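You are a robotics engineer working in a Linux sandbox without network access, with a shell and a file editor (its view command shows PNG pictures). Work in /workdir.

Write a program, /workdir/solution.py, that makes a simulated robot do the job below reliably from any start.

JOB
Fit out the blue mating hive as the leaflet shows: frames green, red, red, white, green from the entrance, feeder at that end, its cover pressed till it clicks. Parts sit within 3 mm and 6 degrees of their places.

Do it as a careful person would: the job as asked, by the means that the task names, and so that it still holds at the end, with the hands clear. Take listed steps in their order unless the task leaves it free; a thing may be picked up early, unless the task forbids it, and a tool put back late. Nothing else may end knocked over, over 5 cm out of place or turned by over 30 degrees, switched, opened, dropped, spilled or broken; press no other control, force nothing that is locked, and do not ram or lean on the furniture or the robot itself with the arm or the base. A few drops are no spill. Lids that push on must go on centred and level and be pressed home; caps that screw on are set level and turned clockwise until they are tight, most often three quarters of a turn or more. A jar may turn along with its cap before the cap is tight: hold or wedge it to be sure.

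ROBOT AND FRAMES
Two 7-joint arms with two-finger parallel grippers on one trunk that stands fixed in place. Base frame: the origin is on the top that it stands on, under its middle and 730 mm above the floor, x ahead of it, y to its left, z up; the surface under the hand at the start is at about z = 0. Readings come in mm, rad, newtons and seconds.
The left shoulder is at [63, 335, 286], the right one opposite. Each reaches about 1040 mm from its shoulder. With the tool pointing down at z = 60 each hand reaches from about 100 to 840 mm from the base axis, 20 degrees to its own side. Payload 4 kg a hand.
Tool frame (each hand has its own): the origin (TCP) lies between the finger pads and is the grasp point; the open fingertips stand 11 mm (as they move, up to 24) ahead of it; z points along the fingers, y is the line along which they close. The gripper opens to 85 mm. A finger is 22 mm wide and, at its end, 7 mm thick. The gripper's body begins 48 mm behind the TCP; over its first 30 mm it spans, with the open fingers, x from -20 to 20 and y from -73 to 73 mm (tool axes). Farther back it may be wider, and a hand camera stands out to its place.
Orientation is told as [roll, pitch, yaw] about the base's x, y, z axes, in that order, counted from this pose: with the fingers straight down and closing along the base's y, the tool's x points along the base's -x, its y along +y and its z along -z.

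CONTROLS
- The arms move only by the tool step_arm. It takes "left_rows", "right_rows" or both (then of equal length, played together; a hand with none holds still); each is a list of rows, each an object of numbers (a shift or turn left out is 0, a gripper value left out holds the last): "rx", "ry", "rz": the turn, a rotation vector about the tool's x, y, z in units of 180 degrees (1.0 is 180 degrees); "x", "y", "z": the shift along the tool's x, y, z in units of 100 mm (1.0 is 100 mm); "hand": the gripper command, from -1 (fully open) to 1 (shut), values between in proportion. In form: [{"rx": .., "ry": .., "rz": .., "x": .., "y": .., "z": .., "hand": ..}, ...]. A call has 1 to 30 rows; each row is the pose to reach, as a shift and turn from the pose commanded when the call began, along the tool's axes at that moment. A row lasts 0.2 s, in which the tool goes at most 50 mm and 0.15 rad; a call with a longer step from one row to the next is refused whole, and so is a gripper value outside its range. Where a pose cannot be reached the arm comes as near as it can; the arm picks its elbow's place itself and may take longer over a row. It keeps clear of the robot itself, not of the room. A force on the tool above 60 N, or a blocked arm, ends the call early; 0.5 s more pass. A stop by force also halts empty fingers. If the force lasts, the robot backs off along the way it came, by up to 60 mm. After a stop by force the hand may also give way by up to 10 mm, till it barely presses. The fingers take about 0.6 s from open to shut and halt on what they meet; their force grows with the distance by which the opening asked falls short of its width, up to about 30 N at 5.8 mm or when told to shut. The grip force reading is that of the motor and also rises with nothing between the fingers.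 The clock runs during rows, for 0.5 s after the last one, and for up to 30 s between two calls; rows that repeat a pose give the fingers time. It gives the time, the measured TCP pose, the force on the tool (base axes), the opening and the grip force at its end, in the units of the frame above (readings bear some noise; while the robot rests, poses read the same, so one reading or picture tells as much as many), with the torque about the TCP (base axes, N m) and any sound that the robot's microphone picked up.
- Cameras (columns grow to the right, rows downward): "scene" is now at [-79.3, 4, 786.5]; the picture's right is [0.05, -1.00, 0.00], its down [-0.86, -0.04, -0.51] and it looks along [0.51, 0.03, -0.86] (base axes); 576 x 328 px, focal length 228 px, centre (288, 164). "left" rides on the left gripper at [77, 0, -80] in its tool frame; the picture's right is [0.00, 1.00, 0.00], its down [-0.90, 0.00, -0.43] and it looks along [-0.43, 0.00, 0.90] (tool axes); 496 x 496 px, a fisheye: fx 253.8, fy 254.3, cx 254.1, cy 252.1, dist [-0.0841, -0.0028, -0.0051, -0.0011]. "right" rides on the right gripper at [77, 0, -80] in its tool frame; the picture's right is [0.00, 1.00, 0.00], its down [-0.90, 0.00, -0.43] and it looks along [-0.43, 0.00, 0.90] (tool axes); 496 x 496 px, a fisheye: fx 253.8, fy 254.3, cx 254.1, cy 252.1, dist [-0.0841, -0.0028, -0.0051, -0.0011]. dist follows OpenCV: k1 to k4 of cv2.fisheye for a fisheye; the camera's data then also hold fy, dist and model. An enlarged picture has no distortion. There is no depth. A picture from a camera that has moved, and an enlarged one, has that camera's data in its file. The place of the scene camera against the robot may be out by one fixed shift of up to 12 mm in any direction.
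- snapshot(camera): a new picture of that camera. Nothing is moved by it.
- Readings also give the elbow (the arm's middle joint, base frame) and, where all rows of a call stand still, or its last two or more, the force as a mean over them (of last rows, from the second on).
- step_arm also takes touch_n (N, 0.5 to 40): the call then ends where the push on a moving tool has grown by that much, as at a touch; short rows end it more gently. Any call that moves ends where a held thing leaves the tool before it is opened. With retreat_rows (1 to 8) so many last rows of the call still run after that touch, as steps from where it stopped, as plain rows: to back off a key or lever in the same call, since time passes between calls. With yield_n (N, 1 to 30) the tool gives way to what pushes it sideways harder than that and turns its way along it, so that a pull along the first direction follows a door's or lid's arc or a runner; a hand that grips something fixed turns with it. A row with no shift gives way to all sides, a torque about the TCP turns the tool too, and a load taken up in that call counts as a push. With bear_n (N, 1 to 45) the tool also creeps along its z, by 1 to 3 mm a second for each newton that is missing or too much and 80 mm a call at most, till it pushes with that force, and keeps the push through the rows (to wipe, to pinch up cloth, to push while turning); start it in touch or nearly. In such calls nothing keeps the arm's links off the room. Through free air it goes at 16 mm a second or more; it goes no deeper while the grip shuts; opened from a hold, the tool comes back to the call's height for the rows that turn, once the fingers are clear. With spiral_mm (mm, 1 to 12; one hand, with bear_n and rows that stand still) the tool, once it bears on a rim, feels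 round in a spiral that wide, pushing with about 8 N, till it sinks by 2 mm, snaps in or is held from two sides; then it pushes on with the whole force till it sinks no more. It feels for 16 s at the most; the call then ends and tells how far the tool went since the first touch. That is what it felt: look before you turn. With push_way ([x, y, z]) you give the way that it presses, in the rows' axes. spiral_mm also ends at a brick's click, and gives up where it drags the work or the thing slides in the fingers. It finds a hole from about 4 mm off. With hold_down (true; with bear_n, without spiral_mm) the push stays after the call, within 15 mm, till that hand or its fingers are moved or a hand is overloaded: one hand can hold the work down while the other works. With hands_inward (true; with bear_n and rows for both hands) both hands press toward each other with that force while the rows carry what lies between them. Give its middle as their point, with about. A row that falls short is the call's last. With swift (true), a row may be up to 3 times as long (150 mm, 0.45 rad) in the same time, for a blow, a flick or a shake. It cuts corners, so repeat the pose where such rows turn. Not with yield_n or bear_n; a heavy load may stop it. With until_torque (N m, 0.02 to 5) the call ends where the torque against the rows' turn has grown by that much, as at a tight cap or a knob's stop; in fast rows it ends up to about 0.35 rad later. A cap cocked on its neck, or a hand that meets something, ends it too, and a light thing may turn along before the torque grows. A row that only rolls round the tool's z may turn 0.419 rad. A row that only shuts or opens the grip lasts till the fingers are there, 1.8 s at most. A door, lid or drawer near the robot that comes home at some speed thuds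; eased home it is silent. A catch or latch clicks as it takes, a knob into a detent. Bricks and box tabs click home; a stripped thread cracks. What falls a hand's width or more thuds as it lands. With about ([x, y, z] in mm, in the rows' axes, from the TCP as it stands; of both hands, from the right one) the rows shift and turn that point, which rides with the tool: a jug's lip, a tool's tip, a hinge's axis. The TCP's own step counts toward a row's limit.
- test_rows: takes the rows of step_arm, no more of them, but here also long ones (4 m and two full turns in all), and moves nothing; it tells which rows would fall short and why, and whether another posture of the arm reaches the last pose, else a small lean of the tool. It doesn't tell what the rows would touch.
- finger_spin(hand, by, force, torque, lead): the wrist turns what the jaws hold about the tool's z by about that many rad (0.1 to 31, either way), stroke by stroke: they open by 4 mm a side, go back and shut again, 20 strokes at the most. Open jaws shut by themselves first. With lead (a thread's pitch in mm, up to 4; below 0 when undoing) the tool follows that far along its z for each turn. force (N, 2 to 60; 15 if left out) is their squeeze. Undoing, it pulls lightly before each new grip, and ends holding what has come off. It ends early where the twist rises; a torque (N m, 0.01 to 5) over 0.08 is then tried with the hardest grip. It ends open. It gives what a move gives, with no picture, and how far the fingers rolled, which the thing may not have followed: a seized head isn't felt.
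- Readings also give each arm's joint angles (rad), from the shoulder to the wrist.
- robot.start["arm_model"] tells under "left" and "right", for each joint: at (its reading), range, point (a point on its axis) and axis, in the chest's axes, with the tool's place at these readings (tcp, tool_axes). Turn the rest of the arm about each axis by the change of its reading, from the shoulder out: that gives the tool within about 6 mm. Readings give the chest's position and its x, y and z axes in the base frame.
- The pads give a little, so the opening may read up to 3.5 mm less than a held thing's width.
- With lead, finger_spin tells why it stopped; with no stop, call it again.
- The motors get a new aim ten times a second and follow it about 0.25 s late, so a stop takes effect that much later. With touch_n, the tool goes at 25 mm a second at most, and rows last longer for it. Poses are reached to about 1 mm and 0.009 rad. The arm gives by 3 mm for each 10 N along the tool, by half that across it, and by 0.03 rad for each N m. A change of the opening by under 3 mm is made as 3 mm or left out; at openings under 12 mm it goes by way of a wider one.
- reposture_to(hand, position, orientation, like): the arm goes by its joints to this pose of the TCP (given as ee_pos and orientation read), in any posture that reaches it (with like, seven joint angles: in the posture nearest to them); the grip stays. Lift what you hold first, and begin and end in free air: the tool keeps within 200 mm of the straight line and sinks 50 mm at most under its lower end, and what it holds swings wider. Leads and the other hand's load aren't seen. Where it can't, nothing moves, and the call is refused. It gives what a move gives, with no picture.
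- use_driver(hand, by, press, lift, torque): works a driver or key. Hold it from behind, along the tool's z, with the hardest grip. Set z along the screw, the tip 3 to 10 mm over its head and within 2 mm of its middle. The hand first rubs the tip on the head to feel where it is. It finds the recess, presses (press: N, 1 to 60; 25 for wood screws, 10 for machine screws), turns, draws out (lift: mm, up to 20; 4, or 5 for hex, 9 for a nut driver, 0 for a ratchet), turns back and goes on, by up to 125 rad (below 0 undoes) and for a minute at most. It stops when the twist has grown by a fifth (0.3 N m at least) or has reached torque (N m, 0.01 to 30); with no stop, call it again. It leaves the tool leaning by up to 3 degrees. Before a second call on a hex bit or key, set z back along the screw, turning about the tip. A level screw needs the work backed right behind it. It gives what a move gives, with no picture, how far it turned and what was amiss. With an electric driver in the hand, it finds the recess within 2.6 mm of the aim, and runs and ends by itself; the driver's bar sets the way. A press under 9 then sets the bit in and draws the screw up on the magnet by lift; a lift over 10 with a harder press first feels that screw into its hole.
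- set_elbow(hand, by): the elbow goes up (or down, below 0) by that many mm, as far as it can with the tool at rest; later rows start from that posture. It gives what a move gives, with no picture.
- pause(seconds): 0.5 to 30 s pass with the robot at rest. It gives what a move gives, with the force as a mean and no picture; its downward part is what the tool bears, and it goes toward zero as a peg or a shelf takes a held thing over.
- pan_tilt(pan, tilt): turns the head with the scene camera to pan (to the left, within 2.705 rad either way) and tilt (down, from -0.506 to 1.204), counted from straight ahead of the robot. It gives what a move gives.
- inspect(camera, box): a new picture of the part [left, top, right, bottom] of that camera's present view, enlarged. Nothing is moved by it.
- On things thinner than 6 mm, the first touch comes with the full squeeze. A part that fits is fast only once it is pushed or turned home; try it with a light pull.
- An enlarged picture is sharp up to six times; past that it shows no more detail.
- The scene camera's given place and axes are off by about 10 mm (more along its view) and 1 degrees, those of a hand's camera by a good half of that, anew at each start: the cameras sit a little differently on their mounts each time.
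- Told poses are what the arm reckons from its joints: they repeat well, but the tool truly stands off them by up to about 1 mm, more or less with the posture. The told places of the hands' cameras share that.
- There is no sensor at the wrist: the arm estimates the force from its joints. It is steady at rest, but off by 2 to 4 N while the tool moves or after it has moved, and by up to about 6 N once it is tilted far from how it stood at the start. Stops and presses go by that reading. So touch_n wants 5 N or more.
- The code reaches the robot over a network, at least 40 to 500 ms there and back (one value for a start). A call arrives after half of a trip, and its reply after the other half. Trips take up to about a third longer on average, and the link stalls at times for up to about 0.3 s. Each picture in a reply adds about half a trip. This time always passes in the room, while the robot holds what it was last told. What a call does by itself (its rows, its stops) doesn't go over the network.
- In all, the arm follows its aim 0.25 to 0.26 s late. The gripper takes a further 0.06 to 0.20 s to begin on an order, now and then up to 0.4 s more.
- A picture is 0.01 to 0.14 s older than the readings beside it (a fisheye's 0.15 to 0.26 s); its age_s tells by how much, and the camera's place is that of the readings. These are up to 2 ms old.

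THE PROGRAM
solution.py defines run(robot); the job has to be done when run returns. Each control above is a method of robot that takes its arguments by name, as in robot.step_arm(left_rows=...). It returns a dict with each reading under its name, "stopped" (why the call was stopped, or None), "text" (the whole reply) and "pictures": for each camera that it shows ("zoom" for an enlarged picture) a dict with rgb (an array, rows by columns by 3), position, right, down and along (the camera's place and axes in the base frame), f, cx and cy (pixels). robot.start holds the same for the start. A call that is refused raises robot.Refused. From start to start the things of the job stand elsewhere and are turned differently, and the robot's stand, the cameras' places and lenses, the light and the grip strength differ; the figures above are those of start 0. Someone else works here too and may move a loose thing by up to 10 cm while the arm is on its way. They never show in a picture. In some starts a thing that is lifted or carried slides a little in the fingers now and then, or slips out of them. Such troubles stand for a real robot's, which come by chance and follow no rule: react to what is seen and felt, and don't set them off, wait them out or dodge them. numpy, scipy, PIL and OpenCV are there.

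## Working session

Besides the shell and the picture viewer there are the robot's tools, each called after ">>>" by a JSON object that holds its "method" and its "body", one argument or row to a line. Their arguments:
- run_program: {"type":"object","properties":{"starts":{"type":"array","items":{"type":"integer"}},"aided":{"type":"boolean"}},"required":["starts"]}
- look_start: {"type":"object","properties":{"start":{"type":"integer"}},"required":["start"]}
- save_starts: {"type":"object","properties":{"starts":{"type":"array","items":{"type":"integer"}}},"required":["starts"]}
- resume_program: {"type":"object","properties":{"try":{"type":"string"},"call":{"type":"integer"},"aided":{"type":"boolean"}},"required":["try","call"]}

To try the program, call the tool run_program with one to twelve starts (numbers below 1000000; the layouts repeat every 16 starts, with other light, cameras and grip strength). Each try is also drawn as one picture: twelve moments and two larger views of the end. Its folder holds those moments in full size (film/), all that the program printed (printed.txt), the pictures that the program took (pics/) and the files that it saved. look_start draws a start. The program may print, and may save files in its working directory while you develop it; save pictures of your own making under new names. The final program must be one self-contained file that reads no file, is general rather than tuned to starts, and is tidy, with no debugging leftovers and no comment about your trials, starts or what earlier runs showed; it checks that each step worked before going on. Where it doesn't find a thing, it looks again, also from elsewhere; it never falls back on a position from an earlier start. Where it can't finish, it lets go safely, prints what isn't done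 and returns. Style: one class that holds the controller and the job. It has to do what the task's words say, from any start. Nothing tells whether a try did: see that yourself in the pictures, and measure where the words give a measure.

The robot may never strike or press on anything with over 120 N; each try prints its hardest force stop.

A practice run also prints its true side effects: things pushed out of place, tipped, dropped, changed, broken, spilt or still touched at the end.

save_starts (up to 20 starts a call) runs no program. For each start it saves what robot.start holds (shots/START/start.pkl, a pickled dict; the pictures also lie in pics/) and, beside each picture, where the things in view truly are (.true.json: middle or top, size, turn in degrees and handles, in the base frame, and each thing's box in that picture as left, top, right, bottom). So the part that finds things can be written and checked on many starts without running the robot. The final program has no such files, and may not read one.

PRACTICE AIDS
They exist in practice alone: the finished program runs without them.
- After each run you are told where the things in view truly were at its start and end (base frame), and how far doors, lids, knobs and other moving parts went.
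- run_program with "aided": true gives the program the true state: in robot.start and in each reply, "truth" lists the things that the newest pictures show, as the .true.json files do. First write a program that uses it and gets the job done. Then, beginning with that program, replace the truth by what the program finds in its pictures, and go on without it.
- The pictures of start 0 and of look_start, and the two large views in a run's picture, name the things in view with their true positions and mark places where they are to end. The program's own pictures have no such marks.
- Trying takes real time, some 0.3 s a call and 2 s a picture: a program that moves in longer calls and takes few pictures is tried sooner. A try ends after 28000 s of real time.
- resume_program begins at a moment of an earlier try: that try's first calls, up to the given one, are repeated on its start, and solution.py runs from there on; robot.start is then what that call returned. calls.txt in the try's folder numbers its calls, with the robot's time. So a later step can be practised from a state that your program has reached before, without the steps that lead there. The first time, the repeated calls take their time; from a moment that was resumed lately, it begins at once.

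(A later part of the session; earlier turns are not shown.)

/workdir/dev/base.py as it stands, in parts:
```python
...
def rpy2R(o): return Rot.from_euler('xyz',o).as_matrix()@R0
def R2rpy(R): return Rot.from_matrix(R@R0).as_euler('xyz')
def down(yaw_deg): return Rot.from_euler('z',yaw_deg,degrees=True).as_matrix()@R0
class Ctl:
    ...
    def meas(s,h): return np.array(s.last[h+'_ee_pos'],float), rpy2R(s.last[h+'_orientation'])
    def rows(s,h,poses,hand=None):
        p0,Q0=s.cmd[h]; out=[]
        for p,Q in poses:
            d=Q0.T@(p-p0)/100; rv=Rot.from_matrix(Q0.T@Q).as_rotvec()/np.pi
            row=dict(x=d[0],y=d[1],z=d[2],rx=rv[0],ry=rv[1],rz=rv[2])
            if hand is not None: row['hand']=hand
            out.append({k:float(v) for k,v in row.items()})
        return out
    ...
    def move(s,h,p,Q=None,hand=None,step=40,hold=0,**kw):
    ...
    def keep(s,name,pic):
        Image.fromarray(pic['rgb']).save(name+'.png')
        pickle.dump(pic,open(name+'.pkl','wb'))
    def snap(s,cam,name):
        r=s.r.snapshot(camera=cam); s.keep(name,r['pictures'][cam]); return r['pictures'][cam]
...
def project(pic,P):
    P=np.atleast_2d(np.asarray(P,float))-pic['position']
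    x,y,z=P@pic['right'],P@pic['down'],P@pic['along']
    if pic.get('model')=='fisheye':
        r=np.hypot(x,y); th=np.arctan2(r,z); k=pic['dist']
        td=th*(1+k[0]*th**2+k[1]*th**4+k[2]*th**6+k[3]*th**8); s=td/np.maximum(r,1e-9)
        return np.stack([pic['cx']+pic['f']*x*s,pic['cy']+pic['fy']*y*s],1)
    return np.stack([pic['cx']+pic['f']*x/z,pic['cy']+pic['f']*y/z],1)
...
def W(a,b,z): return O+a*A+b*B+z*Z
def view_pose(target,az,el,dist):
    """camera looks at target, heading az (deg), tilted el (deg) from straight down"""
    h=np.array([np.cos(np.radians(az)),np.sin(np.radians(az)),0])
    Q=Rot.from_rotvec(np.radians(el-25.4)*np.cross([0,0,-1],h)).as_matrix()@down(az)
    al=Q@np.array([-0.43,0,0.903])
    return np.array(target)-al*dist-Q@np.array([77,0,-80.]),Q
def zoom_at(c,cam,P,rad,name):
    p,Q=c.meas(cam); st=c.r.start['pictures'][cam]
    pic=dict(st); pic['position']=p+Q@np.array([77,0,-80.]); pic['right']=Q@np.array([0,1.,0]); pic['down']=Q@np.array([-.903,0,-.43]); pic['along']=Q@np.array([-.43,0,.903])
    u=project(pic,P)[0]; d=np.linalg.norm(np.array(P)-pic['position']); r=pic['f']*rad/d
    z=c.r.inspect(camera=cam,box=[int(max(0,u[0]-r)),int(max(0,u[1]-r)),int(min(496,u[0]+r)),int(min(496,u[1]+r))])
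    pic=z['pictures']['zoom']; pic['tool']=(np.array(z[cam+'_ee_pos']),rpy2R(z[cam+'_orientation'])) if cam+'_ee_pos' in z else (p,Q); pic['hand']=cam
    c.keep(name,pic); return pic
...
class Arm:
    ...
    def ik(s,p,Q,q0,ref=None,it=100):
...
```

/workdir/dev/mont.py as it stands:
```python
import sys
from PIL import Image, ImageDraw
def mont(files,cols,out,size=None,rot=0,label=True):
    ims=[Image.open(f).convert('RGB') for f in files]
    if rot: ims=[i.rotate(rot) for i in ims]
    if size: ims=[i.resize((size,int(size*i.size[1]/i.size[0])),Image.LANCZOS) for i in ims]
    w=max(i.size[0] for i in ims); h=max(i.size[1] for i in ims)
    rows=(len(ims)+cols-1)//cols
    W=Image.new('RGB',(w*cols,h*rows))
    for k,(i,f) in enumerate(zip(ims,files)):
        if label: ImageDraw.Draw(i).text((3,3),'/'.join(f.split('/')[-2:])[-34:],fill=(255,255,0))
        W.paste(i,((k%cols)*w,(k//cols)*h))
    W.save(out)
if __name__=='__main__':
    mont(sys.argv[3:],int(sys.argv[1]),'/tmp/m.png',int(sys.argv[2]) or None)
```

```bash
cd /workdir; cat >> dev/base.py <<'E'
def natural(arm,h,p,Q):
    sh=arm.pt[1]; w=p-Q[:,2]*310; az=np.arctan2(w[1]-sh[1],w[0]-sh[0]); sg=-1 if h=='left' else 1
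    best=None
    for q7 in (-2,0,2):
        q,e,ea=arm.ik(p,Q,[sg*az,.5,0,1.3,0,1.3,q7],np.zeros(7),40)
        sc=e+300*ea
        if best is None or sc<best[0]-0.5: best=(sc,q)
    return best
def rep(c,h,p,Q):
    arm=Arm(c.r.start,h); sc,q=natural(arm,h,np.array(p,float),Q)
    try:
        c.last=c.r.reposture_to(hand=h,position=[float(x) for x in p],orientation=[float(x) for x in R2rpy(Q)],like=[float(x) for x in q])
    except c.r.Refused as e:
        print('REFUSED',e,np.round(p),sc,np.round(q,2)); return False
    c.cmd[h]=(np.array(p,float),Q); pm,Qm=c.meas(h)
    print('rep',h,'t',c.last['time_s'],pm,'err',np.round(pm-p,1),np.round(np.degrees(Rot.from_matrix(Qm@Q.T).as_rotvec()),2),'like',round(sc,1),np.round(q,2),'q',c.last[h+'_joint angles'],c.last['stopped'])
    return True
E
cat > dev/e1.py <<'E'
def run(robot):
    c=Ctl(robot)
    c.move('left',[300,400,380])
    rep(c,'right',[480,-230,380],down(-45))
    views=[('d',W(240,-30,80),-45,10,300),('e',W(240,-30,80),-135,30,290),('f',W(240,-30,80),135,40,300)]
    for nm,T,az,el,d in views:
        p,Q=view_pose(T,az,el,d)
        if rep(c,'right',p,Q): zoom_at(c,'right',T,125,nm+'_rack')
    views=[('g',W(30,-25,100),135,5,300),('h',W(30,0,100),-135,35,330),('i',W(30,-25,100),135,35,330),('j',W(30,-25,100),-45,35,330),('k',W(30,70,60),-150,50,270),('l',W(30,70,60),-135,15,270),('m',W(30,70,60),160,30,270)]
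    for nm,T,az,el,d in views:
        p,Q=view_pose(T,az,el,d)
        if rep(c,'right',p,Q):
            zoom_at(c,'right',T,150 if nm<'k' else 80,nm+'_hive')
            c.snap('right',nm+'_full')
    rep(c,'right',[480,-330,380],down(-45))
    views=[('n',W(-165,-50,25),135,5,290),('o',W(-165,-50,25),-135,35,290),('p',W(-160,115,25),-135,40,200),('q',W(-160,115,25),135,30,220),('r',W(-365,-40,80),-135,35,330),('s',W(-365,-40,80),135,30,330)]
    for nm,T,az,el,d in views:
        p,Q=view_pose(T,az,el,d)
        if rep(c,'left',p,Q):
            if nm in 'no': zoom_at(c,'left',T,125,nm+'_crown')
            if nm in 'pq':
                zoom_at(c,'left',W(-109.6,115,25),35,nm+'_guard'); zoom_at(c,'left',W(-205,115,22),55,nm+'_cover')
            if nm in 'rs': zoom_at(c,'left',T,150,nm+'_roof')
E
cat dev/base.py dev/e1.py > solution.py
```

```text
(no output)
```

>>> {"method": "run_program", "body": {
  "starts": [0]
}}

```text
start 0: the program ran to its end; ended at 95 s after 42 calls; force stops 0; side effects: none; picture: runs/006_start0/film.png
truly, at the start (base frame, mm): entrance gate middle [819.0, -234.0, 57.0], turned 135.0 degrees; foundation frame middle [580.0, -255.0, 69.0], turned 135.0 degrees; brood frame middle [654.0, -180.0, 69.0], turned 135.0 degrees; brood frame middle [555.0, -279.0, 69.0], turned 135.0 degrees; honey store frame middle [629.0, -205.0, 69.0], turned 135.0 degrees; foundation frame middle [605.0, -230.0, 69.0], turned 135.0 degrees; crown board middle [304.0, 42.0, 25.0], turned 135.0 degrees; queen cage middle [750.0, -304.0, 47.0], turned 135.0 degrees; syrup feeder middle [672.0, -382.0, 35.0], turned 135.0 degrees; bee guard middle [460.0, 120.0, 25.0], turned 135.0 degrees; hive roof middle [170.0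, 191.0, 64.0], turned 135.0 degrees; feeder cover middle [392.0, 187.0, 22.0], turned 135.0 degrees; mating hive middle [460.0, -78.0, 79.0], turned 135.0 degrees; hive leaflet middle [382.0, -475.0, 133.0], turned 144.0 degrees; hive board middle [456.0, -39.0, 60.0], turned 135.0 degrees
truly, at the end (base frame, mm): entrance gate middle [819.0, -234.0, 57.0], turned 135.0 degrees; foundation frame middle [580.0, -255.0, 69.0], turned 135.0 degrees; brood frame middle [654.0, -180.0, 69.0], turned 135.0 degrees; brood frame middle [555.0, -279.0, 69.0], turned 135.0 degrees; honey store frame middle [629.0, -205.0, 69.0], turned 135.0 degrees; foundation frame middle [605.0, -230.0, 69.0], turned 135.0 degrees; crown board middle [304.0, 42.0, 25.0], turned 135.0 degrees; queen cage middle [750.0, -304.0, 47.0], turned 135.0 degrees; syrup feeder middle [672.0, -382.0, 35.0], turned 135.0 degrees; bee guard middle [460.0, 120.0, 25.0], turned 135.0 degrees; hive roof middle [170.0, 191.0, 64.0], turned 135.0 degrees; feeder cover middle [392.0, 187.0, 22.0], turned 135.0 degrees; hive leaflet middle [382.0, -475.0, 133.0], turned 144.0 degrees; mating hive middle [460.0, -78.0, 79.0], turned 135.0 degrees; hive board middle [456.0, -39.0, 60.0], turned 135.0 degrees
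0.2] [ 0.08  0.08 -0.18] like 0.0 [ 0.91  0.39  0.12  1.47  0.32  1.31 -1.67] q [0.901, 0.389, 0.108, 1.464, 0.325, 1.312, -1.677] None
rep right t 32.4 [548.8  10.4 304.1] err [ 0.6 -0.3 -0. ] [-0.14  0.14 -0.22] like 0.0 [0.62 0.95 0.01 0.37 0.02 1.99 0.18] q [0.62, 0.956, -0.005, 0.354, 0.033, 2.0, 0.171] None
rep right t 37.3 [ 530.6 -149.1  304.1] err [ 0.1 -0.3 -0. ] [ 0.06 -0.1   0.08] like 0.0 [ 0.24  0.54 -0.06  1.15 -0.12  1.53 -1.07] q [0.255, 0.536, -0.035, 1.157, -0.129, 1.527, -1.059] None
rep right t 45.8 [388.4  -6.9 304.4] err [-0.2  0.   0.3] [ 0.18 -0.14 -0.05] like 0.0 [0.92 0.38 0.06 1.41 0.15 1.37 1.45] q [0.885, 0.379, -0.003, 1.408, 0.173, 1.374, 1.431] None
REFUSED it found no way there; nothing moved [617.  41. 193.] 375.60067691671026 [ 0.57  1.72  0.03  0.03 -0.08  2.04 -0.12]
rep right t 50.8 [533.3  -4.4 228.5] err [0.3 0.  0.3] [-0.22  0.06  0.16] like 0.0 [ 0.57  0.56 -0.02  1.36 -0.03  1.04  0.21] q [0.562, 0.567, -0.033, 1.354, -0.019, 1.045, 0.208] None
rep right t 55.1 [575.5 -28.2 220.1] err [-0.2  0.3 -0. ] [ 0.18  0.16 -0.1 ] like 0.0 [ 0.48  0.81 -0.03  0.92 -0.04  1.47 -0.85] q [0.492, 0.805, -0.009, 0.923, -0.058, 1.468, -0.841] None
rep right t 65.6 [ 480.  -329.9  380.5] err [0.  0.1 0.5] [ 0.16 -0.16 -0.09] like 0.0 [-0.    0.25 -0.    1.33  0.    1.56  2.36] q [-0.019, 0.253, -0.021, 1.33, 0.003, 1.557, 2.354] None
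rep left t 75.7 [290.7  55.6 211.9] err [-0.1  0.1 -0.2] [ 0.15 -0.15  0.18] like 0.0 [ 0.91  0.03  0.01  2.25  0.08  0.51 -0.18] q [0.946, 0.03, 0.037, 2.25, 0.094, 0.511, -0.199] None
rep left t 79.8 [358.8  97.3 196.3] err [ 0.1  0.3 -0.1] [0.02 0.14 0.11] like 0.0 [ 0.48  0.32 -0.06  1.87 -0.17  0.99 -1.23] q [0.492, 0.325, -0.044, 1.869, -0.18, 0.998, -1.218] None
rep left t 81.8 [448.6 179.4 119.8] err [ 0.3 -0.1 -0.3] [0.07 0.09 0.27] like 0.0 [ 0.13  0.58 -0.12  1.77 -0.19  0.94 -0.9 ] q [0.148, 0.581, -0.089, 1.765, -0.206, 0.948, -0.883] None
rep left t 86.5 [443.3 136.4 141.6] err [-0.   0.1 -0.3] [-0.17  0.07  0.  ] like 0.0 [0.49 0.52 0.01 1.74 0.02 0.96 0.29] q [0.473, 0.524, -0.01, 1.737, 0.031, 0.958, 0.284] None
rep left t 91.2 [241.  261.8 284.3] err [0.4 0.  0.2] [-0.06  0.06  0.01] like 0.0 [ 0.16 -0.18  0.02  2.11 -0.13  1.31 -0.89] q [0.185, -0.178, 0.038, 2.108, -0.133, 1.316, -0.894] None
rep left t 94.6 [227.8 133.1 291.7] err [ 0.1  0.4 -0.4] [-0.21  0.11 -0.11] like 0.0 [ 0.85 -0.03 -0.    1.94 -0.01  1.31 -0.07] q [0.679, -0.026, -0.168, 1.941, -0.012, 1.306, -0.054] None
```

```bash
cd /workdir; cat runs/006*/printed.txt | cut -c1-260 | head -8
```

```text
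left t 3.0 at [300.  400.  380.1] err [0.  0.  0.1] ang [-0.17 -0.11 -0.06] F [1.3, -1.3, 0.0] w 85.2 0.1 q [0.897, -0.318, 0.84, 1.782, 0.229, 1.573, 3.063]
rep right t 9.2 [ 480.1 -229.7  379.8] err [ 0.1  0.3 -0.2] [-0.28 -0.12  0.14] like 0.0 [ 0.23  0.28 -0.    1.29  0.    1.57  2.13] q [0.22, 0.283, -0.023, 1.29, 0.01, 1.567, 2.117] None
rep right t 11.2 [ 604.8 -230.7  277.4] err [-0.1 -0.4 -0.5] [-0.15  0.01  0.05] like 0.0 [ 0.03  0.77 -0.09  0.85 -0.15  1.7   2.25] q [0.03, 0.766, -0.096, 0.852, -0.14, 1.696, 2.244] None
rep right t 17.1 [ 648.6 -186.   257.9] err [ 0.2 -0.   0.4] [-0.07 -0.09  0.13] like 0.0 [0.27 0.84 0.02 0.74 0.03 1.64 0.53] q [0.272, 0.836, 0.042, 0.74, 0.012, 1.635, 0.545] None
rep right t 22.0 [ 674.  -299.5  251.5] err [-0.1  0.  -0.1] [-0.11 -0.11 -0.13] like 0.0 [-0.06  1.02 -0.09  0.41 -0.11  1.89 -0.81] q [-0.045, 1.018, -0.037, 0.414, -0.148, 1.89, -0.799] None
rep right t 25.8 [447.3 -64.7 297.3] err [0.4 0.6 0.2] [ 0.08  0.08 -0.18] like 0.0 [ 0.91  0.39  0.12  1.47  0.32  1.31 -1.67] q [0.901, 0.389, 0.108, 1.464, 0.325, 1.312, -1.677] None
rep right t 32.4 [548.8  10.4 304.1] err [ 0.6 -0.3 -0. ] [-0.14  0.14 -0.22] like 0.0 [0.62 0.95 0.01 0.37 0.02 1.99 0.18] q [0.62, 0.956, -0.005, 0.354, 0.033, 2.0, 0.171] None
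rep right t 37.3 [ 530.6 -149.1  304.1] err [ 0.1 -0.3 -0. ] [ 0.06 -0.1   0.08] like 0.0 [ 0.24  0.54 -0.06  1.15 -0.12  1.53 -1.07] q [0.255, 0.536, -0.035, 1.157, -0.129, 1.527, -1.059] None
```

```bash
cd /workdir/runs/006_start0; python3 ../../dev/mont.py 3 0 d_rack.png e_rack.png f_rack.png g_hive.png h_hive.png i_hive.png j_hive.png l_hive.png m_hive.png; cp /tmp/m.png /tmp/m1.png; python3 ../../dev/mont.py 4 0 n_crown.png o_crown.png p_guard.png p_cover.png q_guard.png q_cover.png r_roof.png s_roof.png
```

```text
(no output)
```

View /tmp/m1.png

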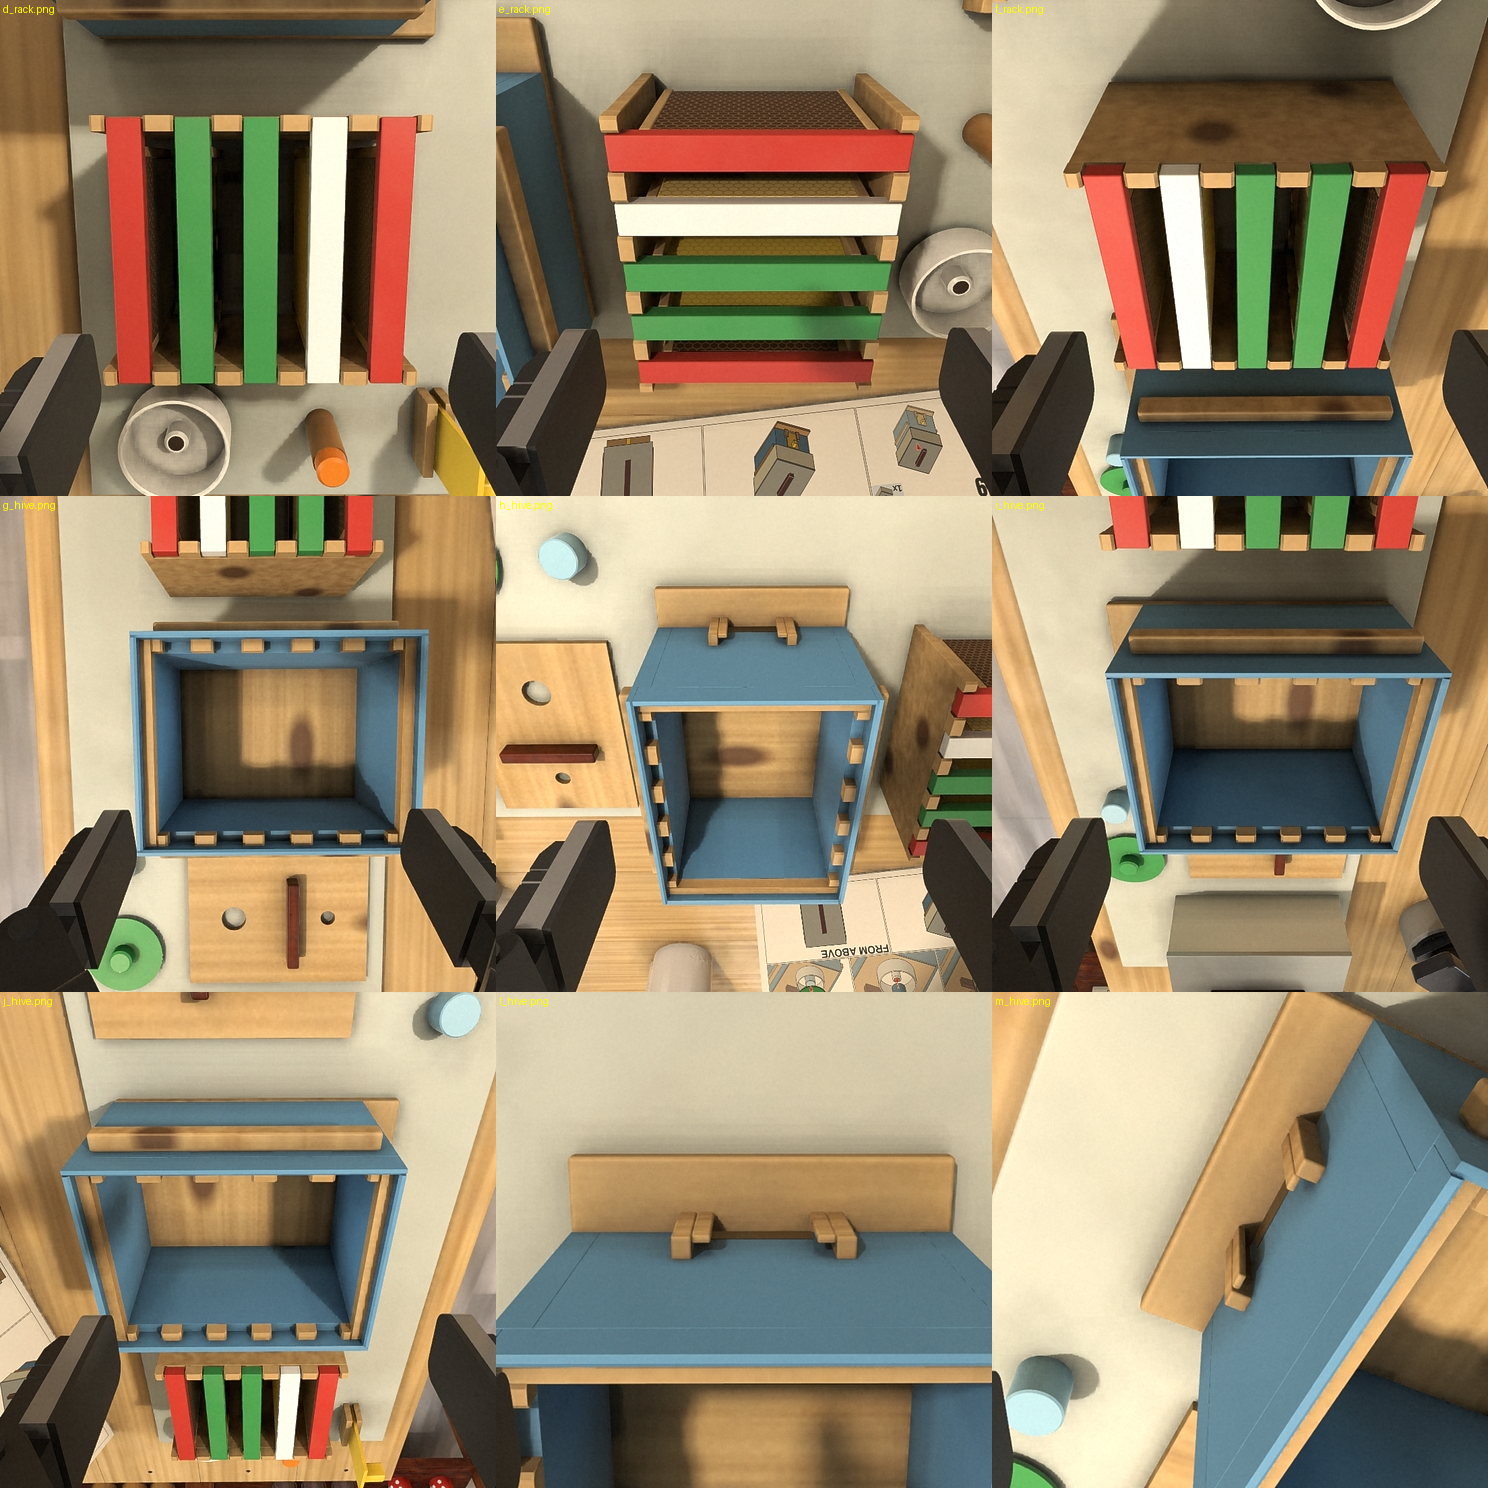

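View /tmp/m.png

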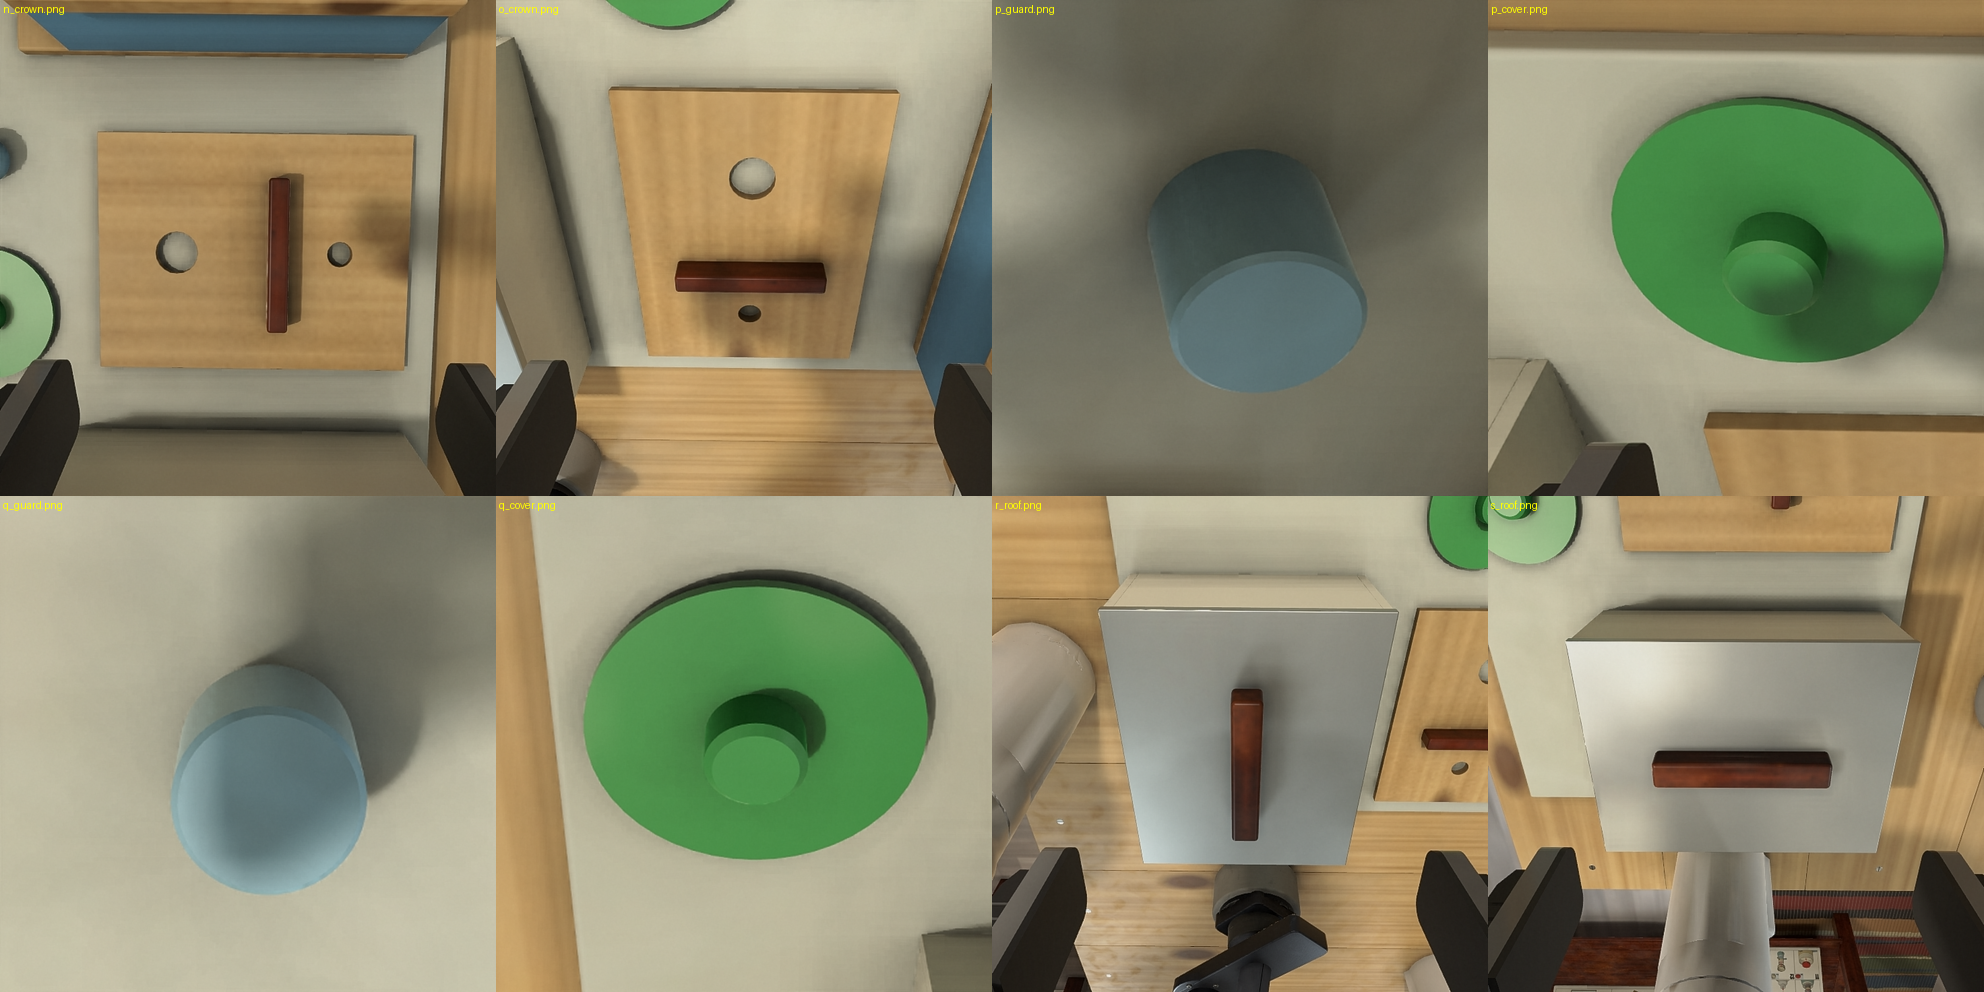

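```bash
cd /workdir; cat > dev/tri.py <<'E'
exec(open('/workdir/dev/base.py').read())
from scipy.optimize import least_squares
np.set_printoptions(precision=2,suppress=True,linewidth=170)
def load(n): 
    import glob
    return pickle.load(open(glob.glob(f'/workdir/runs/00[5-9]_start0/{n}.pkl')[0],'rb'))
def corrected(pic,c):
    """c: shift (cam axes, mm) and turn (cam axes, rad)"""
    M=Rot.from_matrix(np.stack([pic['right'],pic['down'],pic['along']],1)).as_matrix()
    q=dict(pic); q['position']=pic['position']+M@c[:3]; M=M@Rot.from_rotvec(c[3:6]).as_matrix()
    q['right'],q['down'],q['along']=M.T
    return q
def ray(pic,uv):
    d=pic['along']+pic['right']*(uv[0]-pic['cx'])/pic['f']+pic['down']*(uv[1]-pic['cy'])/pic['f']; return d/np.linalg.norm(d)
def ab(P): P=np.array(P)-O; return np.array([P@A,P@B,P[2]])
if __name__=='__main__':
    obs={'g_hive':{'++':(131,136),'+-':(428,134),'-+':(137,359)},
     'h_hive':{'-+':(131,205),'++':(392,205),'+-':(346,408),'--':(166,408),'L-':(159,92),'L+':(353,92)},
     'i_hive':{'++':(114,178),'+-':(459,178),'--':(406,357),'-+':(148,357),'L+':(115,106)},
     'j_hive':{'--':(61,179),'-+':(407,177),'++':(367,359),'+-':(108,359),'L-':(399,107)},
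     'l_hive':{'L-':(73,163),'L+':(458,163)},
     'm_hive':{'L-':(149,314),'++':(470,183)}}
    pics={k:load(k) for k in obs}
    names=['++','+-','-+','--','L-','L+']
    def res(x):
        r=[]
        for k,o in obs.items():
            p=corrected(pics[k],x[:6]*[1,1,1,.01,.01,.01])
            for n,uv in o.items():
                i=names.index(n); r+=list(project(p,W(*x[6+3*i:9+3*i]))[0]-uv)
        return np.array(r)
    x0=np.r_[np.zeros(6),107,60,145,107,-140,145,-47,60,145,-47,-140,145,-47,90,20,107,90,20]
    s=least_squares(res,x0,loss='soft_l1'); print(s.x[:6]); print(s.x[6:].reshape(-1,3)); print(s.fun)
    for k,p in pics.items(): print(k,p['f'],p['cx'],p['cy'])
E
python3 dev/tri.py
```

```text
[-10.28   3.77  -7.23  -0.23   1.37  -1.37]
[[ 104.18   60.39  147.26]
 [ 107.63 -138.41  146.06]
 [ -49.17   58.57  145.26]
 [ -45.92 -141.59  145.59]
 [ -49.79   88.9    17.26]
 [ 105.08   91.7    19.28]]
[-0.19 -0.62  0.23 -0.01  1.63 -0.3  -0.49 -0.   -5.29  1.83 -0.42 -0.38  1.23  0.2   0.17 -0.19  1.38 -0.44  0.09  0.69  0.79  0.1  -0.24  0.29 -0.01 -0.21 -0.83 -0.22
 -0.04 -0.39  0.81  0.28  0.44 -0.07  2.71  0.08 -0.24  0.31 -0.33  0.47 -0.7   0.65 -0.45 -0.29 -0.01 -0.6 ]
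g_hive 380.5 248.2 250.6
h_hive 442.8 249.4 250.8
i_hive 443.8 249.4 248.1
j_hive 443.5 250.7 249.5
l_hive 775.2 251.9 251.9
m_hive 769.5 246.5 251.7
```

```bash
cd /workdir; cat > /tmp/k.py <<'E'
exec(open('/workdir/dev/tri.py').read().split("if __name__")[0])
np.set_printoptions(precision=4)
import glob
for f in sorted(glob.glob('/workdir/runs/006_start0/*_*.pkl')):
    p=pickle.load(open(f,'rb'))
    if 'tool' in p:
        t,Q=p['tool']; print(f[-12:],np.round(Q.T@(p['position']-t),2),Q.T@p['along'],Q.T@p['right'],p['f'],p['cx'],p['cy'],p['age_s'])
for s in range(8):
    st=pickle.load(open(f'/workdir/shots/{s}/start.pkl','rb'))
    for h in('left','right'):
        p=st['pictures'][h]; t,Q=np.array(st[h+'_ee_pos']),rpy2R(st[h+'_orientation'])
        print(s,h,np.round(Q.T@(p['position']-t),2),Q.T@p['along'],Q.T@p['right'],p['f'],p['fy'],p['cx'],p['cy'],p['dist'])
E
python3 /tmp/k.py
```

```text
0/d_rack.pkl [ 77.76   0.64 -79.81] [-0.4303 -0.0011  0.9027] [-0.0028  1.     -0.0001] 500.6 248.1 250.9 0.227
0/e_rack.pkl [ 77.04  -0.93 -79.61] [-0.4313 -0.0028  0.9022] [-0.0016  1.      0.0024] 479.8 250.9 249.5 0.218
0/f_rack.pkl [ 76.31  -0.35 -79.64] [-0.4306 -0.      0.9027] [-0.0017  1.     -0.0008] 502.7 249.5 248.0 0.225
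0/g_hive.pkl [ 75.91  -0.14 -80.16] [-0.4306  0.002   0.9025] [-0.0022  1.     -0.0033] 380.5 248.2 250.6 0.203
0/h_hive.pkl [ 77.27  -0.84 -79.81] [-0.4316 -0.002   0.902 ] [-0.0013  1.      0.0015] 442.8 249.4 250.8 0.228
0/i_hive.pkl [ 76.    -0.35 -79.64] [-0.4309 -0.0002  0.9025] [-0.0011  1.     -0.0004] 443.8 249.4 248.1 0.215
0/j_hive.pkl [ 77.65   0.39 -80.02] [-0.4305 -0.0035  0.9026] [-0.0025  1.      0.0027] 443.5 250.7 249.5 0.225
0/l_hive.pkl [ 77.28  -1.06 -79.68] [-0.4316 -0.002   0.9021] [-0.0018  1.      0.0014] 775.2 251.9 251.9 0.215
0/m_hive.pkl [ 76.65  -0.72 -79.61] [-0.4306 -0.      0.9026] [-0.0031  1.     -0.0014] 769.5 246.5 251.7 0.204
/n_crown.pkl [ 77.09   1.6  -79.52] [-0.4317  0.0007  0.902 ] [-0.0027  1.     -0.002 ] 478.7 246.7 249.5 0.234
/o_crown.pkl [ 75.76   0.25 -79.37] [-0.432  -0.0026  0.9019] [-0.0036  1.0001  0.0011] 480.9 248.1 249.5 0.246
/p_cover.pkl [ 75.35   0.61 -79.27] [-0.43   -0.0036  0.9029] [-0.0029  1.0001  0.0026] 806.0 459.0 258.1 0.249
/p_guard.pkl [ 75.81   0.61 -79.19] [-0.431  -0.0032  0.9023] [-0.0026  1.      0.0023] 1299.4 -91.8 248.2 0.235
/q_cover.pkl [ 77.26   1.21 -79.54] [-0.4309  0.0006  0.9024] [-0.0013  1.     -0.0014] 1024.2 250.5 77.1 0.232
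/q_guard.pkl [ 77.25   1.35 -79.64] [-0.4308  0.0004  0.9024] [-0.0018  1.     -0.0012] 1274.2 251.2 551.5 0.228
0/r_roof.pkl [ 75.38   0.44 -79.51] [-0.431  -0.0023  0.9024] [-0.0018  1.      0.0016] 442.8 249.4 249.5 0.244
0/s_roof.pkl [ 77.05   1.48 -79.52] [-0.4309 -0.0012  0.9023] [-0.0018  0.9999  0.0004] 442.8 249.4 249.5 0.245
0 left [ 78.    -1.36 -79.5 ] [-0.4299  0.0001  0.9029] [-0.0024  1.     -0.0013] 253.8 254.3 254.1 252.1 [-0.0841 -0.0028 -0.0051 -0.0011]
0 right [ 77.2   1.  -79.7] [-0.4291 -0.0011  0.9032] [-0.003   1.     -0.0001] 253.8 254.3 254.1 252.1 [-0.0841 -0.0028 -0.0051 -0.0011]
1 left [ 77.4   1.7 -79.4] [-0.4303 -0.0007  0.9026] [0.0003 1.     0.0009] 253.8 254.3 254.1 252.1 [-0.0841 -0.0028 -0.0051 -0.0011]
1 right [ 76.    -0.78 -79.9 ] [-0.4306 -0.0008  0.9026] [-0.0003  1.      0.0008] 253.8 254.3 254.1 252.1 [-0.0841 -0.0028 -0.0051 -0.0011]
2 left [ 76.8    1.48 -79.5 ] [-0.4308 -0.0008  0.9024] [-0.0003  1.      0.0007] 253.8 254.3 254.1 252.1 [-0.0841 -0.0028 -0.0051 -0.0011]
2 right [ 76.76  -0.94 -79.95] [-0.4308  0.0003  0.9024] [0.0008 1.     0.0001] 253.8 254.3 254.1 252.1 [-0.0841 -0.0028 -0.0051 -0.0011]
3 left [ 78.04   0.95 -79.75] [-0.4294 -0.0006  0.9031] [-0.0001  1.      0.0005] 253.8 254.3 254.1 252.1 [-0.0841 -0.0028 -0.0051 -0.0011]
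3 right [ 76.     0.13 -80.1 ] [-0.4296  0.0003  0.903 ] [-0.0003  1.     -0.0004] 253.8 254.3 254.1 252.1 [-0.0841 -0.0028 -0.0051 -0.0011]
4 left [ 76.   -1.4 -78.8] [-0.4294 -0.0001  0.9031] [0.0002 1.     0.0001] 253.8 254.3 254.1 252.1 [-0.0841 -0.0028 -0.0051 -0.0011]
4 right [ 77.9    0.46 -79.8 ] [-0.4288  0.0001  0.9035] [-0.0007  1.     -0.0004] 253.8 254.3 254.1 252.1 [-0.0841 -0.0028 -0.0051 -0.0011]
5 left [ 78.8    0.26 -79.4 ] [-0.4307 -0.0018  0.9025] [-0.0008  1.      0.0016] 253.8 254.3 254.1 252.1 [-0.0841 -0.0028 -0.0051 -0.0011]
5 right [ 75.94   0.8  -80.15] [-0.4297 -0.0004  0.903 ] [0.0007 1.     0.0007] 253.8 254.3 254.1 252.1 [-0.0841 -0.0028 -0.0051 -0.0011]
6 left [ 78.4   -1.06 -79.7 ] [-0.4301 -0.002   0.9027] [-0.0021  1.      0.0011] 253.8 254.3 254.1 252.1 [-0.0841 -0.0028 -0.0051 -0.0011]
6 right [ 76.7    0.86 -80.  ] [-0.4301 -0.0027  0.9028] [-0.0008  1.      0.0026] 253.8 254.3 254.1 252.1 [-0.0841 -0.0028 -0.0051 -0.0011]
7 left [ 77.4   -1.25 -79.4 ] [-0.4309 -0.0012  0.9024] [0.0001 1.     0.0013] 253.8 254.3 254.1 252.1 [-0.0841 -0.0028 -0.0051 -0.0011]
7 right [ 77.8    0.76 -80.  ] [-0.4302 -0.0001  0.9027] [-0.0007  1.     -0.0003] 253.8 254.3 254.1 252.1 [-0.0841 -0.0028 -0.0051 -0.0011]
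```

```bash
cd /workdir; cat > dev/geo.py <<'E'
import numpy as np, cv2
from scipy.spatial.transform import Rotation as Rot
EYE=np.eye(3)
class Shape:
    def __init__(s):
        s.rows=[]; s.boxes=[]; s.rods=[]
    def box(s,x,y,z,r=0.0,edges=None,step=4.0,n=None,solid=True):
        """edges: list like 'x++' : runs along x, at +y, +z"""
        lo=np.array([min(x),min(y),min(z)],float); hi=np.array([max(x),max(y),max(z)],float)
        if solid: s.boxes.append((lo,hi,r))
        for k,ax in enumerate('xyz'):
            i,j=[m for m in range(3) if m!=k]
            for si in (-1,1):
                for sj in (-1,1):
                    name=ax+'-+'[si>0]+'-+'[sj>0]
                    if edges is not None and name not in edges: continue
                    m=n or 12
                    for t in (np.arange(m)+.5)/m:
                        c=np.zeros(3); c[k]=lo[k]+r+.5+t*(hi[k]-lo[k]-2*r-1)
                        c[i]=(hi[i]-r if si>0 else lo[i]+r); c[j]=(hi[j]-r if sj>0 else lo[j]+r)
                        s.rows.append(np.r_[c,EYE[k],si*EYE[i],sj*EYE[j],r,1])
        return s
    def ring(s,rad,z,up=1,out=1,at=(0,0),n=36,r=0.0,crease=1):
        for a in np.arange(n)*2*np.pi/n:
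            e=np.array([np.cos(a),np.sin(a),0])
            s.rows.append(np.r_[np.r_[at,z]+e*(rad-out*r)-EYE[2]*up*r,-e[1],e[0],0,out*e,EYE[2]*up,r,crease])
        return s
    def rod(s,rad,z,at=(0,0),n=6,solid=True,bore=0):
        if solid: s.rods.append((np.array(at,float),rad,min(z),max(z),bore))
        for t in (np.arange(n)+.5)/n:
            for sx in(-1,1):
                for sy in(-1,1):
                    s.rows.append(np.r_[at,z[0]+t*(z[1]-z[0]),EYE[2],sx*EYE[0],sy*EYE[1],rad,0])
        return s
    def outline(s,eye):
        m=np.array(s.rows); c,t,n1,n2,r,cr=m[:,:3],m[:,3:6],m[:,6:9],m[:,9:12],m[:,12],m[:,13]
        v=eye-c; v/=np.linalg.norm(v,axis=1)[:,None]
        f1,f2=(n1*v).sum(1),(n2*v).sum(1)
        mid=(n1+n2)/2**.5
        side=np.cross(t,v); side/=np.linalg.norm(side,axis=1)[:,None]+1e-9
        side*=np.where((side*mid).sum(1)<0,-1,1)[:,None]
        crease=(f1>0)&(f2>0)
        n=np.where(crease[:,None],mid,side)
        P=c+n*r[:,None]
        ok=((f1>0)|(f2>0))&(~crease|(cr>0))
        return P,t,n,ok,crease
    def hides(s,P,eye):
        d=eye-P; hit=np.zeros(len(P),bool); d=np.where(abs(d)<1e-9,1e-9,d)
        for lo,hi,r in s.boxes:
            e=0.05+0.3*r
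            a,b=(lo+e-P)/d,(hi-e-P)/d
            t0,t1=np.minimum(a,b).max(1),np.maximum(a,b).min(1)
            hit|=(t0<t1)&(t1>0)&(t0<1)
        for at,rad,z0,z1,bore in s.rods:
            a,b=(z0+.3-P[:,2])/d[:,2],(z1-.3-P[:,2])/d[:,2]
            t0,t1=np.maximum(np.minimum(a,b),0),np.minimum(np.maximum(a,b),1)
            q=P[:,:2]-at; dd=d[:,:2]
            tc=np.clip(-(q*dd).sum(1)/(dd*dd).sum(1),t0,t1)
            rr=lambda t:np.linalg.norm(q+dd*t[:,None],axis=1)
            hit|=(t0<t1)&(rr(tc)<rad-.3)&(np.maximum(rr(t0),rr(t1))>bore+.1)
        return hit
E
cat > dev/meas.py <<'E'
exec(open('/workdir/dev/tri.py').read().split("if __name__")[0])
exec(open('/workdir/dev/geo.py').read())
from PIL import ImageDraw
RB=np.stack([A,B,Z],1)
MOUNT_R=np.array([[0,1,0],[-.9026,0,-.4305],[-.4305,0,.9026]]).T; MOUNT_R=Rot.from_matrix(MOUNT_R).as_matrix(); MOUNT_P=np.array([77,0,-79.7])
USE_TOLD=False
def cam(pic,c):
    t,Q=pic['tool']
    if USE_TOLD:
        M=Rot.from_matrix(np.stack([pic['right'],pic['down'],pic['along']],1)).as_matrix(); Q=M@MOUNT_R.T; t=pic['position']-Q@MOUNT_P
    return t+Q@(MOUNT_P+c[:3]),Q@Rot.from_rotvec(np.radians(c[3:6])).as_matrix()@MOUNT_R
def proj(pic,cm,P):
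    X=(P-cm[0])@cm[1]; return X[:,:2]/X[:,2:]*pic['f']+[pic['cx'],pic['cy']]
def fingermask(pic):
    if 'fm' not in pic:
        im=pic['rgb'].astype(float); m=((im.max(2)<75)&(im.max(2)-im.min(2)<16)).astype(np.uint8)
        m=cv2.morphologyEx(m,cv2.MORPH_OPEN,np.ones((9,9)))
        n,l=cv2.connectedComponents(m); keep=set(l[-1])|set(l[250:,0])|set(l[250:,-1]); keep.discard(0)
        pic['fm']=cv2.dilate(np.isin(l,list(keep)).astype(np.uint8),np.ones((25,25)))>0
    return pic['fm']
def pose_of(a,b,z,yaw,rx=0,ry=0): return W(a,b,z),RB@Rot.from_euler('xyz',[rx,ry,yaw],degrees=True).as_matrix()
def pts(pic,cm,shape,pose):
    eye=(cm[0]-pose[0])@pose[1]; P,t,n,ok,cr=shape.outline(eye)
    return P,t,n,ok,cr,eye
def match(pic,cm,shape,pose,R,others=()):
    P,t,n,ok,cr,eye=pts(pic,cm,shape,pose)
    ok=ok&~shape.hides(P+n*.15,eye)
    Pw=P@pose[1].T+pose[0]
    for sh,po in others:
        if sh is not shape: ok&=~sh.hides((Pw-po[0])@po[1],(cm[0]-po[0])@po[1])
    u=proj(pic,cm,Pw); tu=proj(pic,cm,Pw+t@pose[1].T*.1)-u; tu/=np.linalg.norm(tu,axis=1)[:,None]+1e-12
    nu=np.stack([-tu[:,1],tu[:,0]],1)
    ok&=(u>6).all(1)&(u<489).all(1)
    ui=np.clip(u,0,495).astype(int); ok&=~fingermask(pic)[ui[:,1],ui[:,0]]
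    idx=np.nonzero(ok)[0]
    if len(idx)==0: return idx,u[idx],nu[idx],u[idx],np.zeros(0,bool)
    if 'fl' not in pic: pic['fl']=cv2.GaussianBlur(np.sqrt(pic['rgb'].astype(np.float32)+10),(0,0),0.6)
    s=np.arange(-R-1,R+1.01,.5); prof=0
    for k in(-1.5,0,1.5):
        g=(u[idx,None]+nu[idx,None]*s[None,:,None]+tu[idx,None]*k).astype(np.float32)-PIX
        prof=prof+cv2.remap(pic['fl'],g[...,0],g[...,1],cv2.INTER_CUBIC,borderMode=cv2.BORDER_REPLICATE)/3
    G=np.linalg.norm(prof[:,2:]-prof[:,:-2],axis=2); s=s[1:-1]
    pk=(G[:,1:-1]>=G[:,:-2])&(G[:,1:-1]>G[:,2:])
    sc=np.where(pk,np.minimum(G[:,1:-1],1.2)*np.exp(-(s[1:-1]/R)**2),0); j=sc.argmax(1)+1; i=np.arange(len(j))
    good=(G[i,j]>0.22)&(sc.max(1)>0)
    off=s[j]+.25*(G[i,j-1]-G[i,j+1])/np.minimum(G[i,j-1]-2*G[i,j]+G[i,j+1],-1e-6)
    return idx,u[idx],nu[idx],u[idx]+nu[idx]*off[:,None],good
PIX=np.float32(0.5)
def fit(par,free,scene,pics,Rs=(6,4,3,2,2),show=True):
    """scene(par)-> {name:(shape,pose)}; pics: list of (pic, [names])"""
    for R in Rs:
        sc=scene(par); M=[]
        for pic,names in pics:
            cm=cam(pic,camp(par,pic))
            for nm in names:
                idx,u,nu,e,good=match(pic,cm,*sc[nm],R,sc.values()); M.append((pic,nm,idx[good],nu[good],e[good]))
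        x0=np.array([par[k] for k in free],float)
        def res(x,split=False):
            p=dict(par); p.update(zip(free,x)); sc=scene(p); r=[]
            for pic,nm,idx,nu,e in M:
                cm=cam(pic,camp(p,pic)); sh,po=sc[nm]; P=pts(pic,cm,sh,po)[0][idx]
                r.append(((proj(pic,cm,P@po[1].T+po[0])-e)*nu).sum(1))
            return r if split else np.concatenate(r+[(x-x0)*.05])
        x=x0.copy()
        r=res(x); J=np.stack([(res(x+np.eye(len(x))[i]*.02)-r)/.02 for i in range(len(x))],1); d=np.zeros(len(x))
        for _ in range(20):
            rr=r+J@d; w=1/(1+(rr/(0.2*R))**2); d=-np.linalg.solve(J.T@(J*w[:,None]),J.T@(w*r))
        x+=d; par.update(zip(free,x))
    if show:
        cov=np.linalg.inv(J.T@(J*w[:,None]))
        print(', '.join(f'{k}={par[k]:.2f}({.4*cov[i,i]**.5:.2f})' for i,k in enumerate(free)))
        print('med res',[ (nm,len(r),round(float(np.median(abs(r))),2)) for (pic,nm,*_),r in zip(M,res(x,True)) if len(r)])
    return par
def camp(par,pic):
    h=pic['hand'][0]; c=np.array([par.get(h+k,0.) for k in('cx','cy','cz','rx','ry','rz')]); return c
def draw(par,scene,pics,out='/tmp/m.png',cols=3,k=1.3):
    sc=scene(par); ims=[]
    for pic,names in pics:
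        im=Image.fromarray(pic['rgb']).resize((int(496*k),)*2,Image.BICUBIC); D=ImageDraw.Draw(im); cm=cam(pic,camp(par,pic))
        for nm in names:
            idx,u,nu,e,good=match(pic,cm,*sc[nm],3,sc.values())
            for a,b,g in zip(u*k,e*k,good):
                col=(0,255,0) if g and np.linalg.norm(a-b)<k else (255,0,255)
                D.ellipse([a[0]-1.2,a[1]-1.2,a[0]+.8,a[1]+.8],fill=col)
        ims.append(im)
    w=ims[0].size[0]; Wd=Image.new('RGB',(w*cols,w*((len(ims)+cols-1)//cols)))
    for i,im in enumerate(ims): Wd.paste(im,((i%cols)*w,(i//cols)*w))
    Wd.save(out)
E
cat > dev/m1.py <<'E'
exec(open('/workdir/dev/meas.py').read())
def hive(p):
    s=Shape(); X,Y,H,t=p['X'],p['Y'],p['H'],p['t']
    for sg,c in((-1,'-'),(1,'+')):
        s.box((sg*X,sg*(X-t)),(-Y,Y),(p['Lz'],H),.3,['y'+c+'+'],n=24)
        s.box((-X,X),(sg*Y,sg*(Y-t)),(p['Lz'],H),.3,['x'+c+'+'],n=20)
        s.box((sg*(X-1),sg*p['RX']),(-p['RY'],p['RY']),(p['Rz0'],p['Rz1']),1.0,['y'+c+'+','y'+c+'-','x++','x-+'],n=10)
    s.box((-p['LX'],p['LX']),(-Y,p['LY']),(0,p['Lz']),1.0,['x++','y++','y-+'],n=20)
    s.box((-X,X),(-Y,Y),(p['Lz'],H),.3,['z++','z+-','z-+','z--'],solid=False)
    return s
par=dict(X=77,Y=99.5,H=133,t=3,Lz=8,LX=77,LY=130.5,RX=89,RY=90,Rz0=90,Rz1=100,ha=29.2,hb=-40.2,hyaw=0.8,rcx=0,rcy=0,rcz=0,rrx=0,rry=0,rrz=0)
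scene=lambda p:{'hive':(hive(p),pose_of(p['ha'],p['hb'],12,p['hyaw']))}
pics=[(load(n+'_hive'),['hive']) for n in 'ghijlm']
obs={'g':{'++':(131,136),'+-':(428,134),'-+':(137,359)},
     'h':{'-+':(131,205),'+-':(346,408),'--':(166,408)},
     'i':{'++':(114,178),'+-':(459,178),'--':(406,357),'-+':(148,357)},
     'j':{'--':(61,179),'-+':(407,177),'++':(367,359),'+-':(108,359)},'m':{'++':(470,183)}}
fr=['rcx','rcy','rcz','rrx','rry','rrz','ha','hb','hyaw']
def res(x):
    p=dict(par); p.update(zip(fr,x)); po=pose_of(p['ha'],p['hb'],12,p['hyaw']); r=[]
    for k,o in obs.items():
        pic=pics['ghijlm'.index(k)][0]
        for n,uv in o.items():
            P=np.array([[77*(1 if n[0]=='+' else -1),99.5*(1 if n[1]=='+' else -1),133]])@po[1].T+po[0]
            r+=list(proj(pic,cam(pic,camp(p,pic)),P)[0]-uv)
    return r
s=least_squares(res,[par[k] for k in fr],loss='soft_l1'); print(s.x,s.fun); par.update(zip(fr,s.x))
fit(par,fr+['X','Y','LY','Lz','LX'],scene,pics,(4,3,2,2))
draw(par,scene,pics)
pickle.dump(par,open('/tmp/par1.pkl','wb'))
E
python3 dev/m1.py
```

```text
[  0.57 -13.73  -6.28  -0.62  -0.38  -1.83  30.58 -40.04   1.75] [ 1.28 -0.42  1.74  0.59  3.46  1.38 -1.89  1.19 -0.85 -0.97  0.05 -0.07 -0.56 -1.11  0.96 -0.28 -1.46  0.54 -0.06  0.45 -0.05  0.17  0.35  1.32 -0.58 -1.02  1.96  0.49
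 -0.45 -0.64]
rcx=-0.31(0.12), rcy=-8.91(0.13), rcz=-7.23(0.09), rrx=-0.37(0.02), rry=-0.07(0.02), rrz=-0.29(0.03), ha=30.11(0.03), hb=-39.94(0.03), hyaw=0.33(0.03), X=77.50(0.04), Y=99.96(0.04), LY=131.03(0.05), Lz=8.89(0.13), LX=77.40(0.06)
med res [('hive', 97, 0.58), ('hive', 154, 0.11), ('hive', 159, 0.18), ('hive', 158, 0.18), ('hive', 56, 0.22), ('hive', 61, 0.22)]
```

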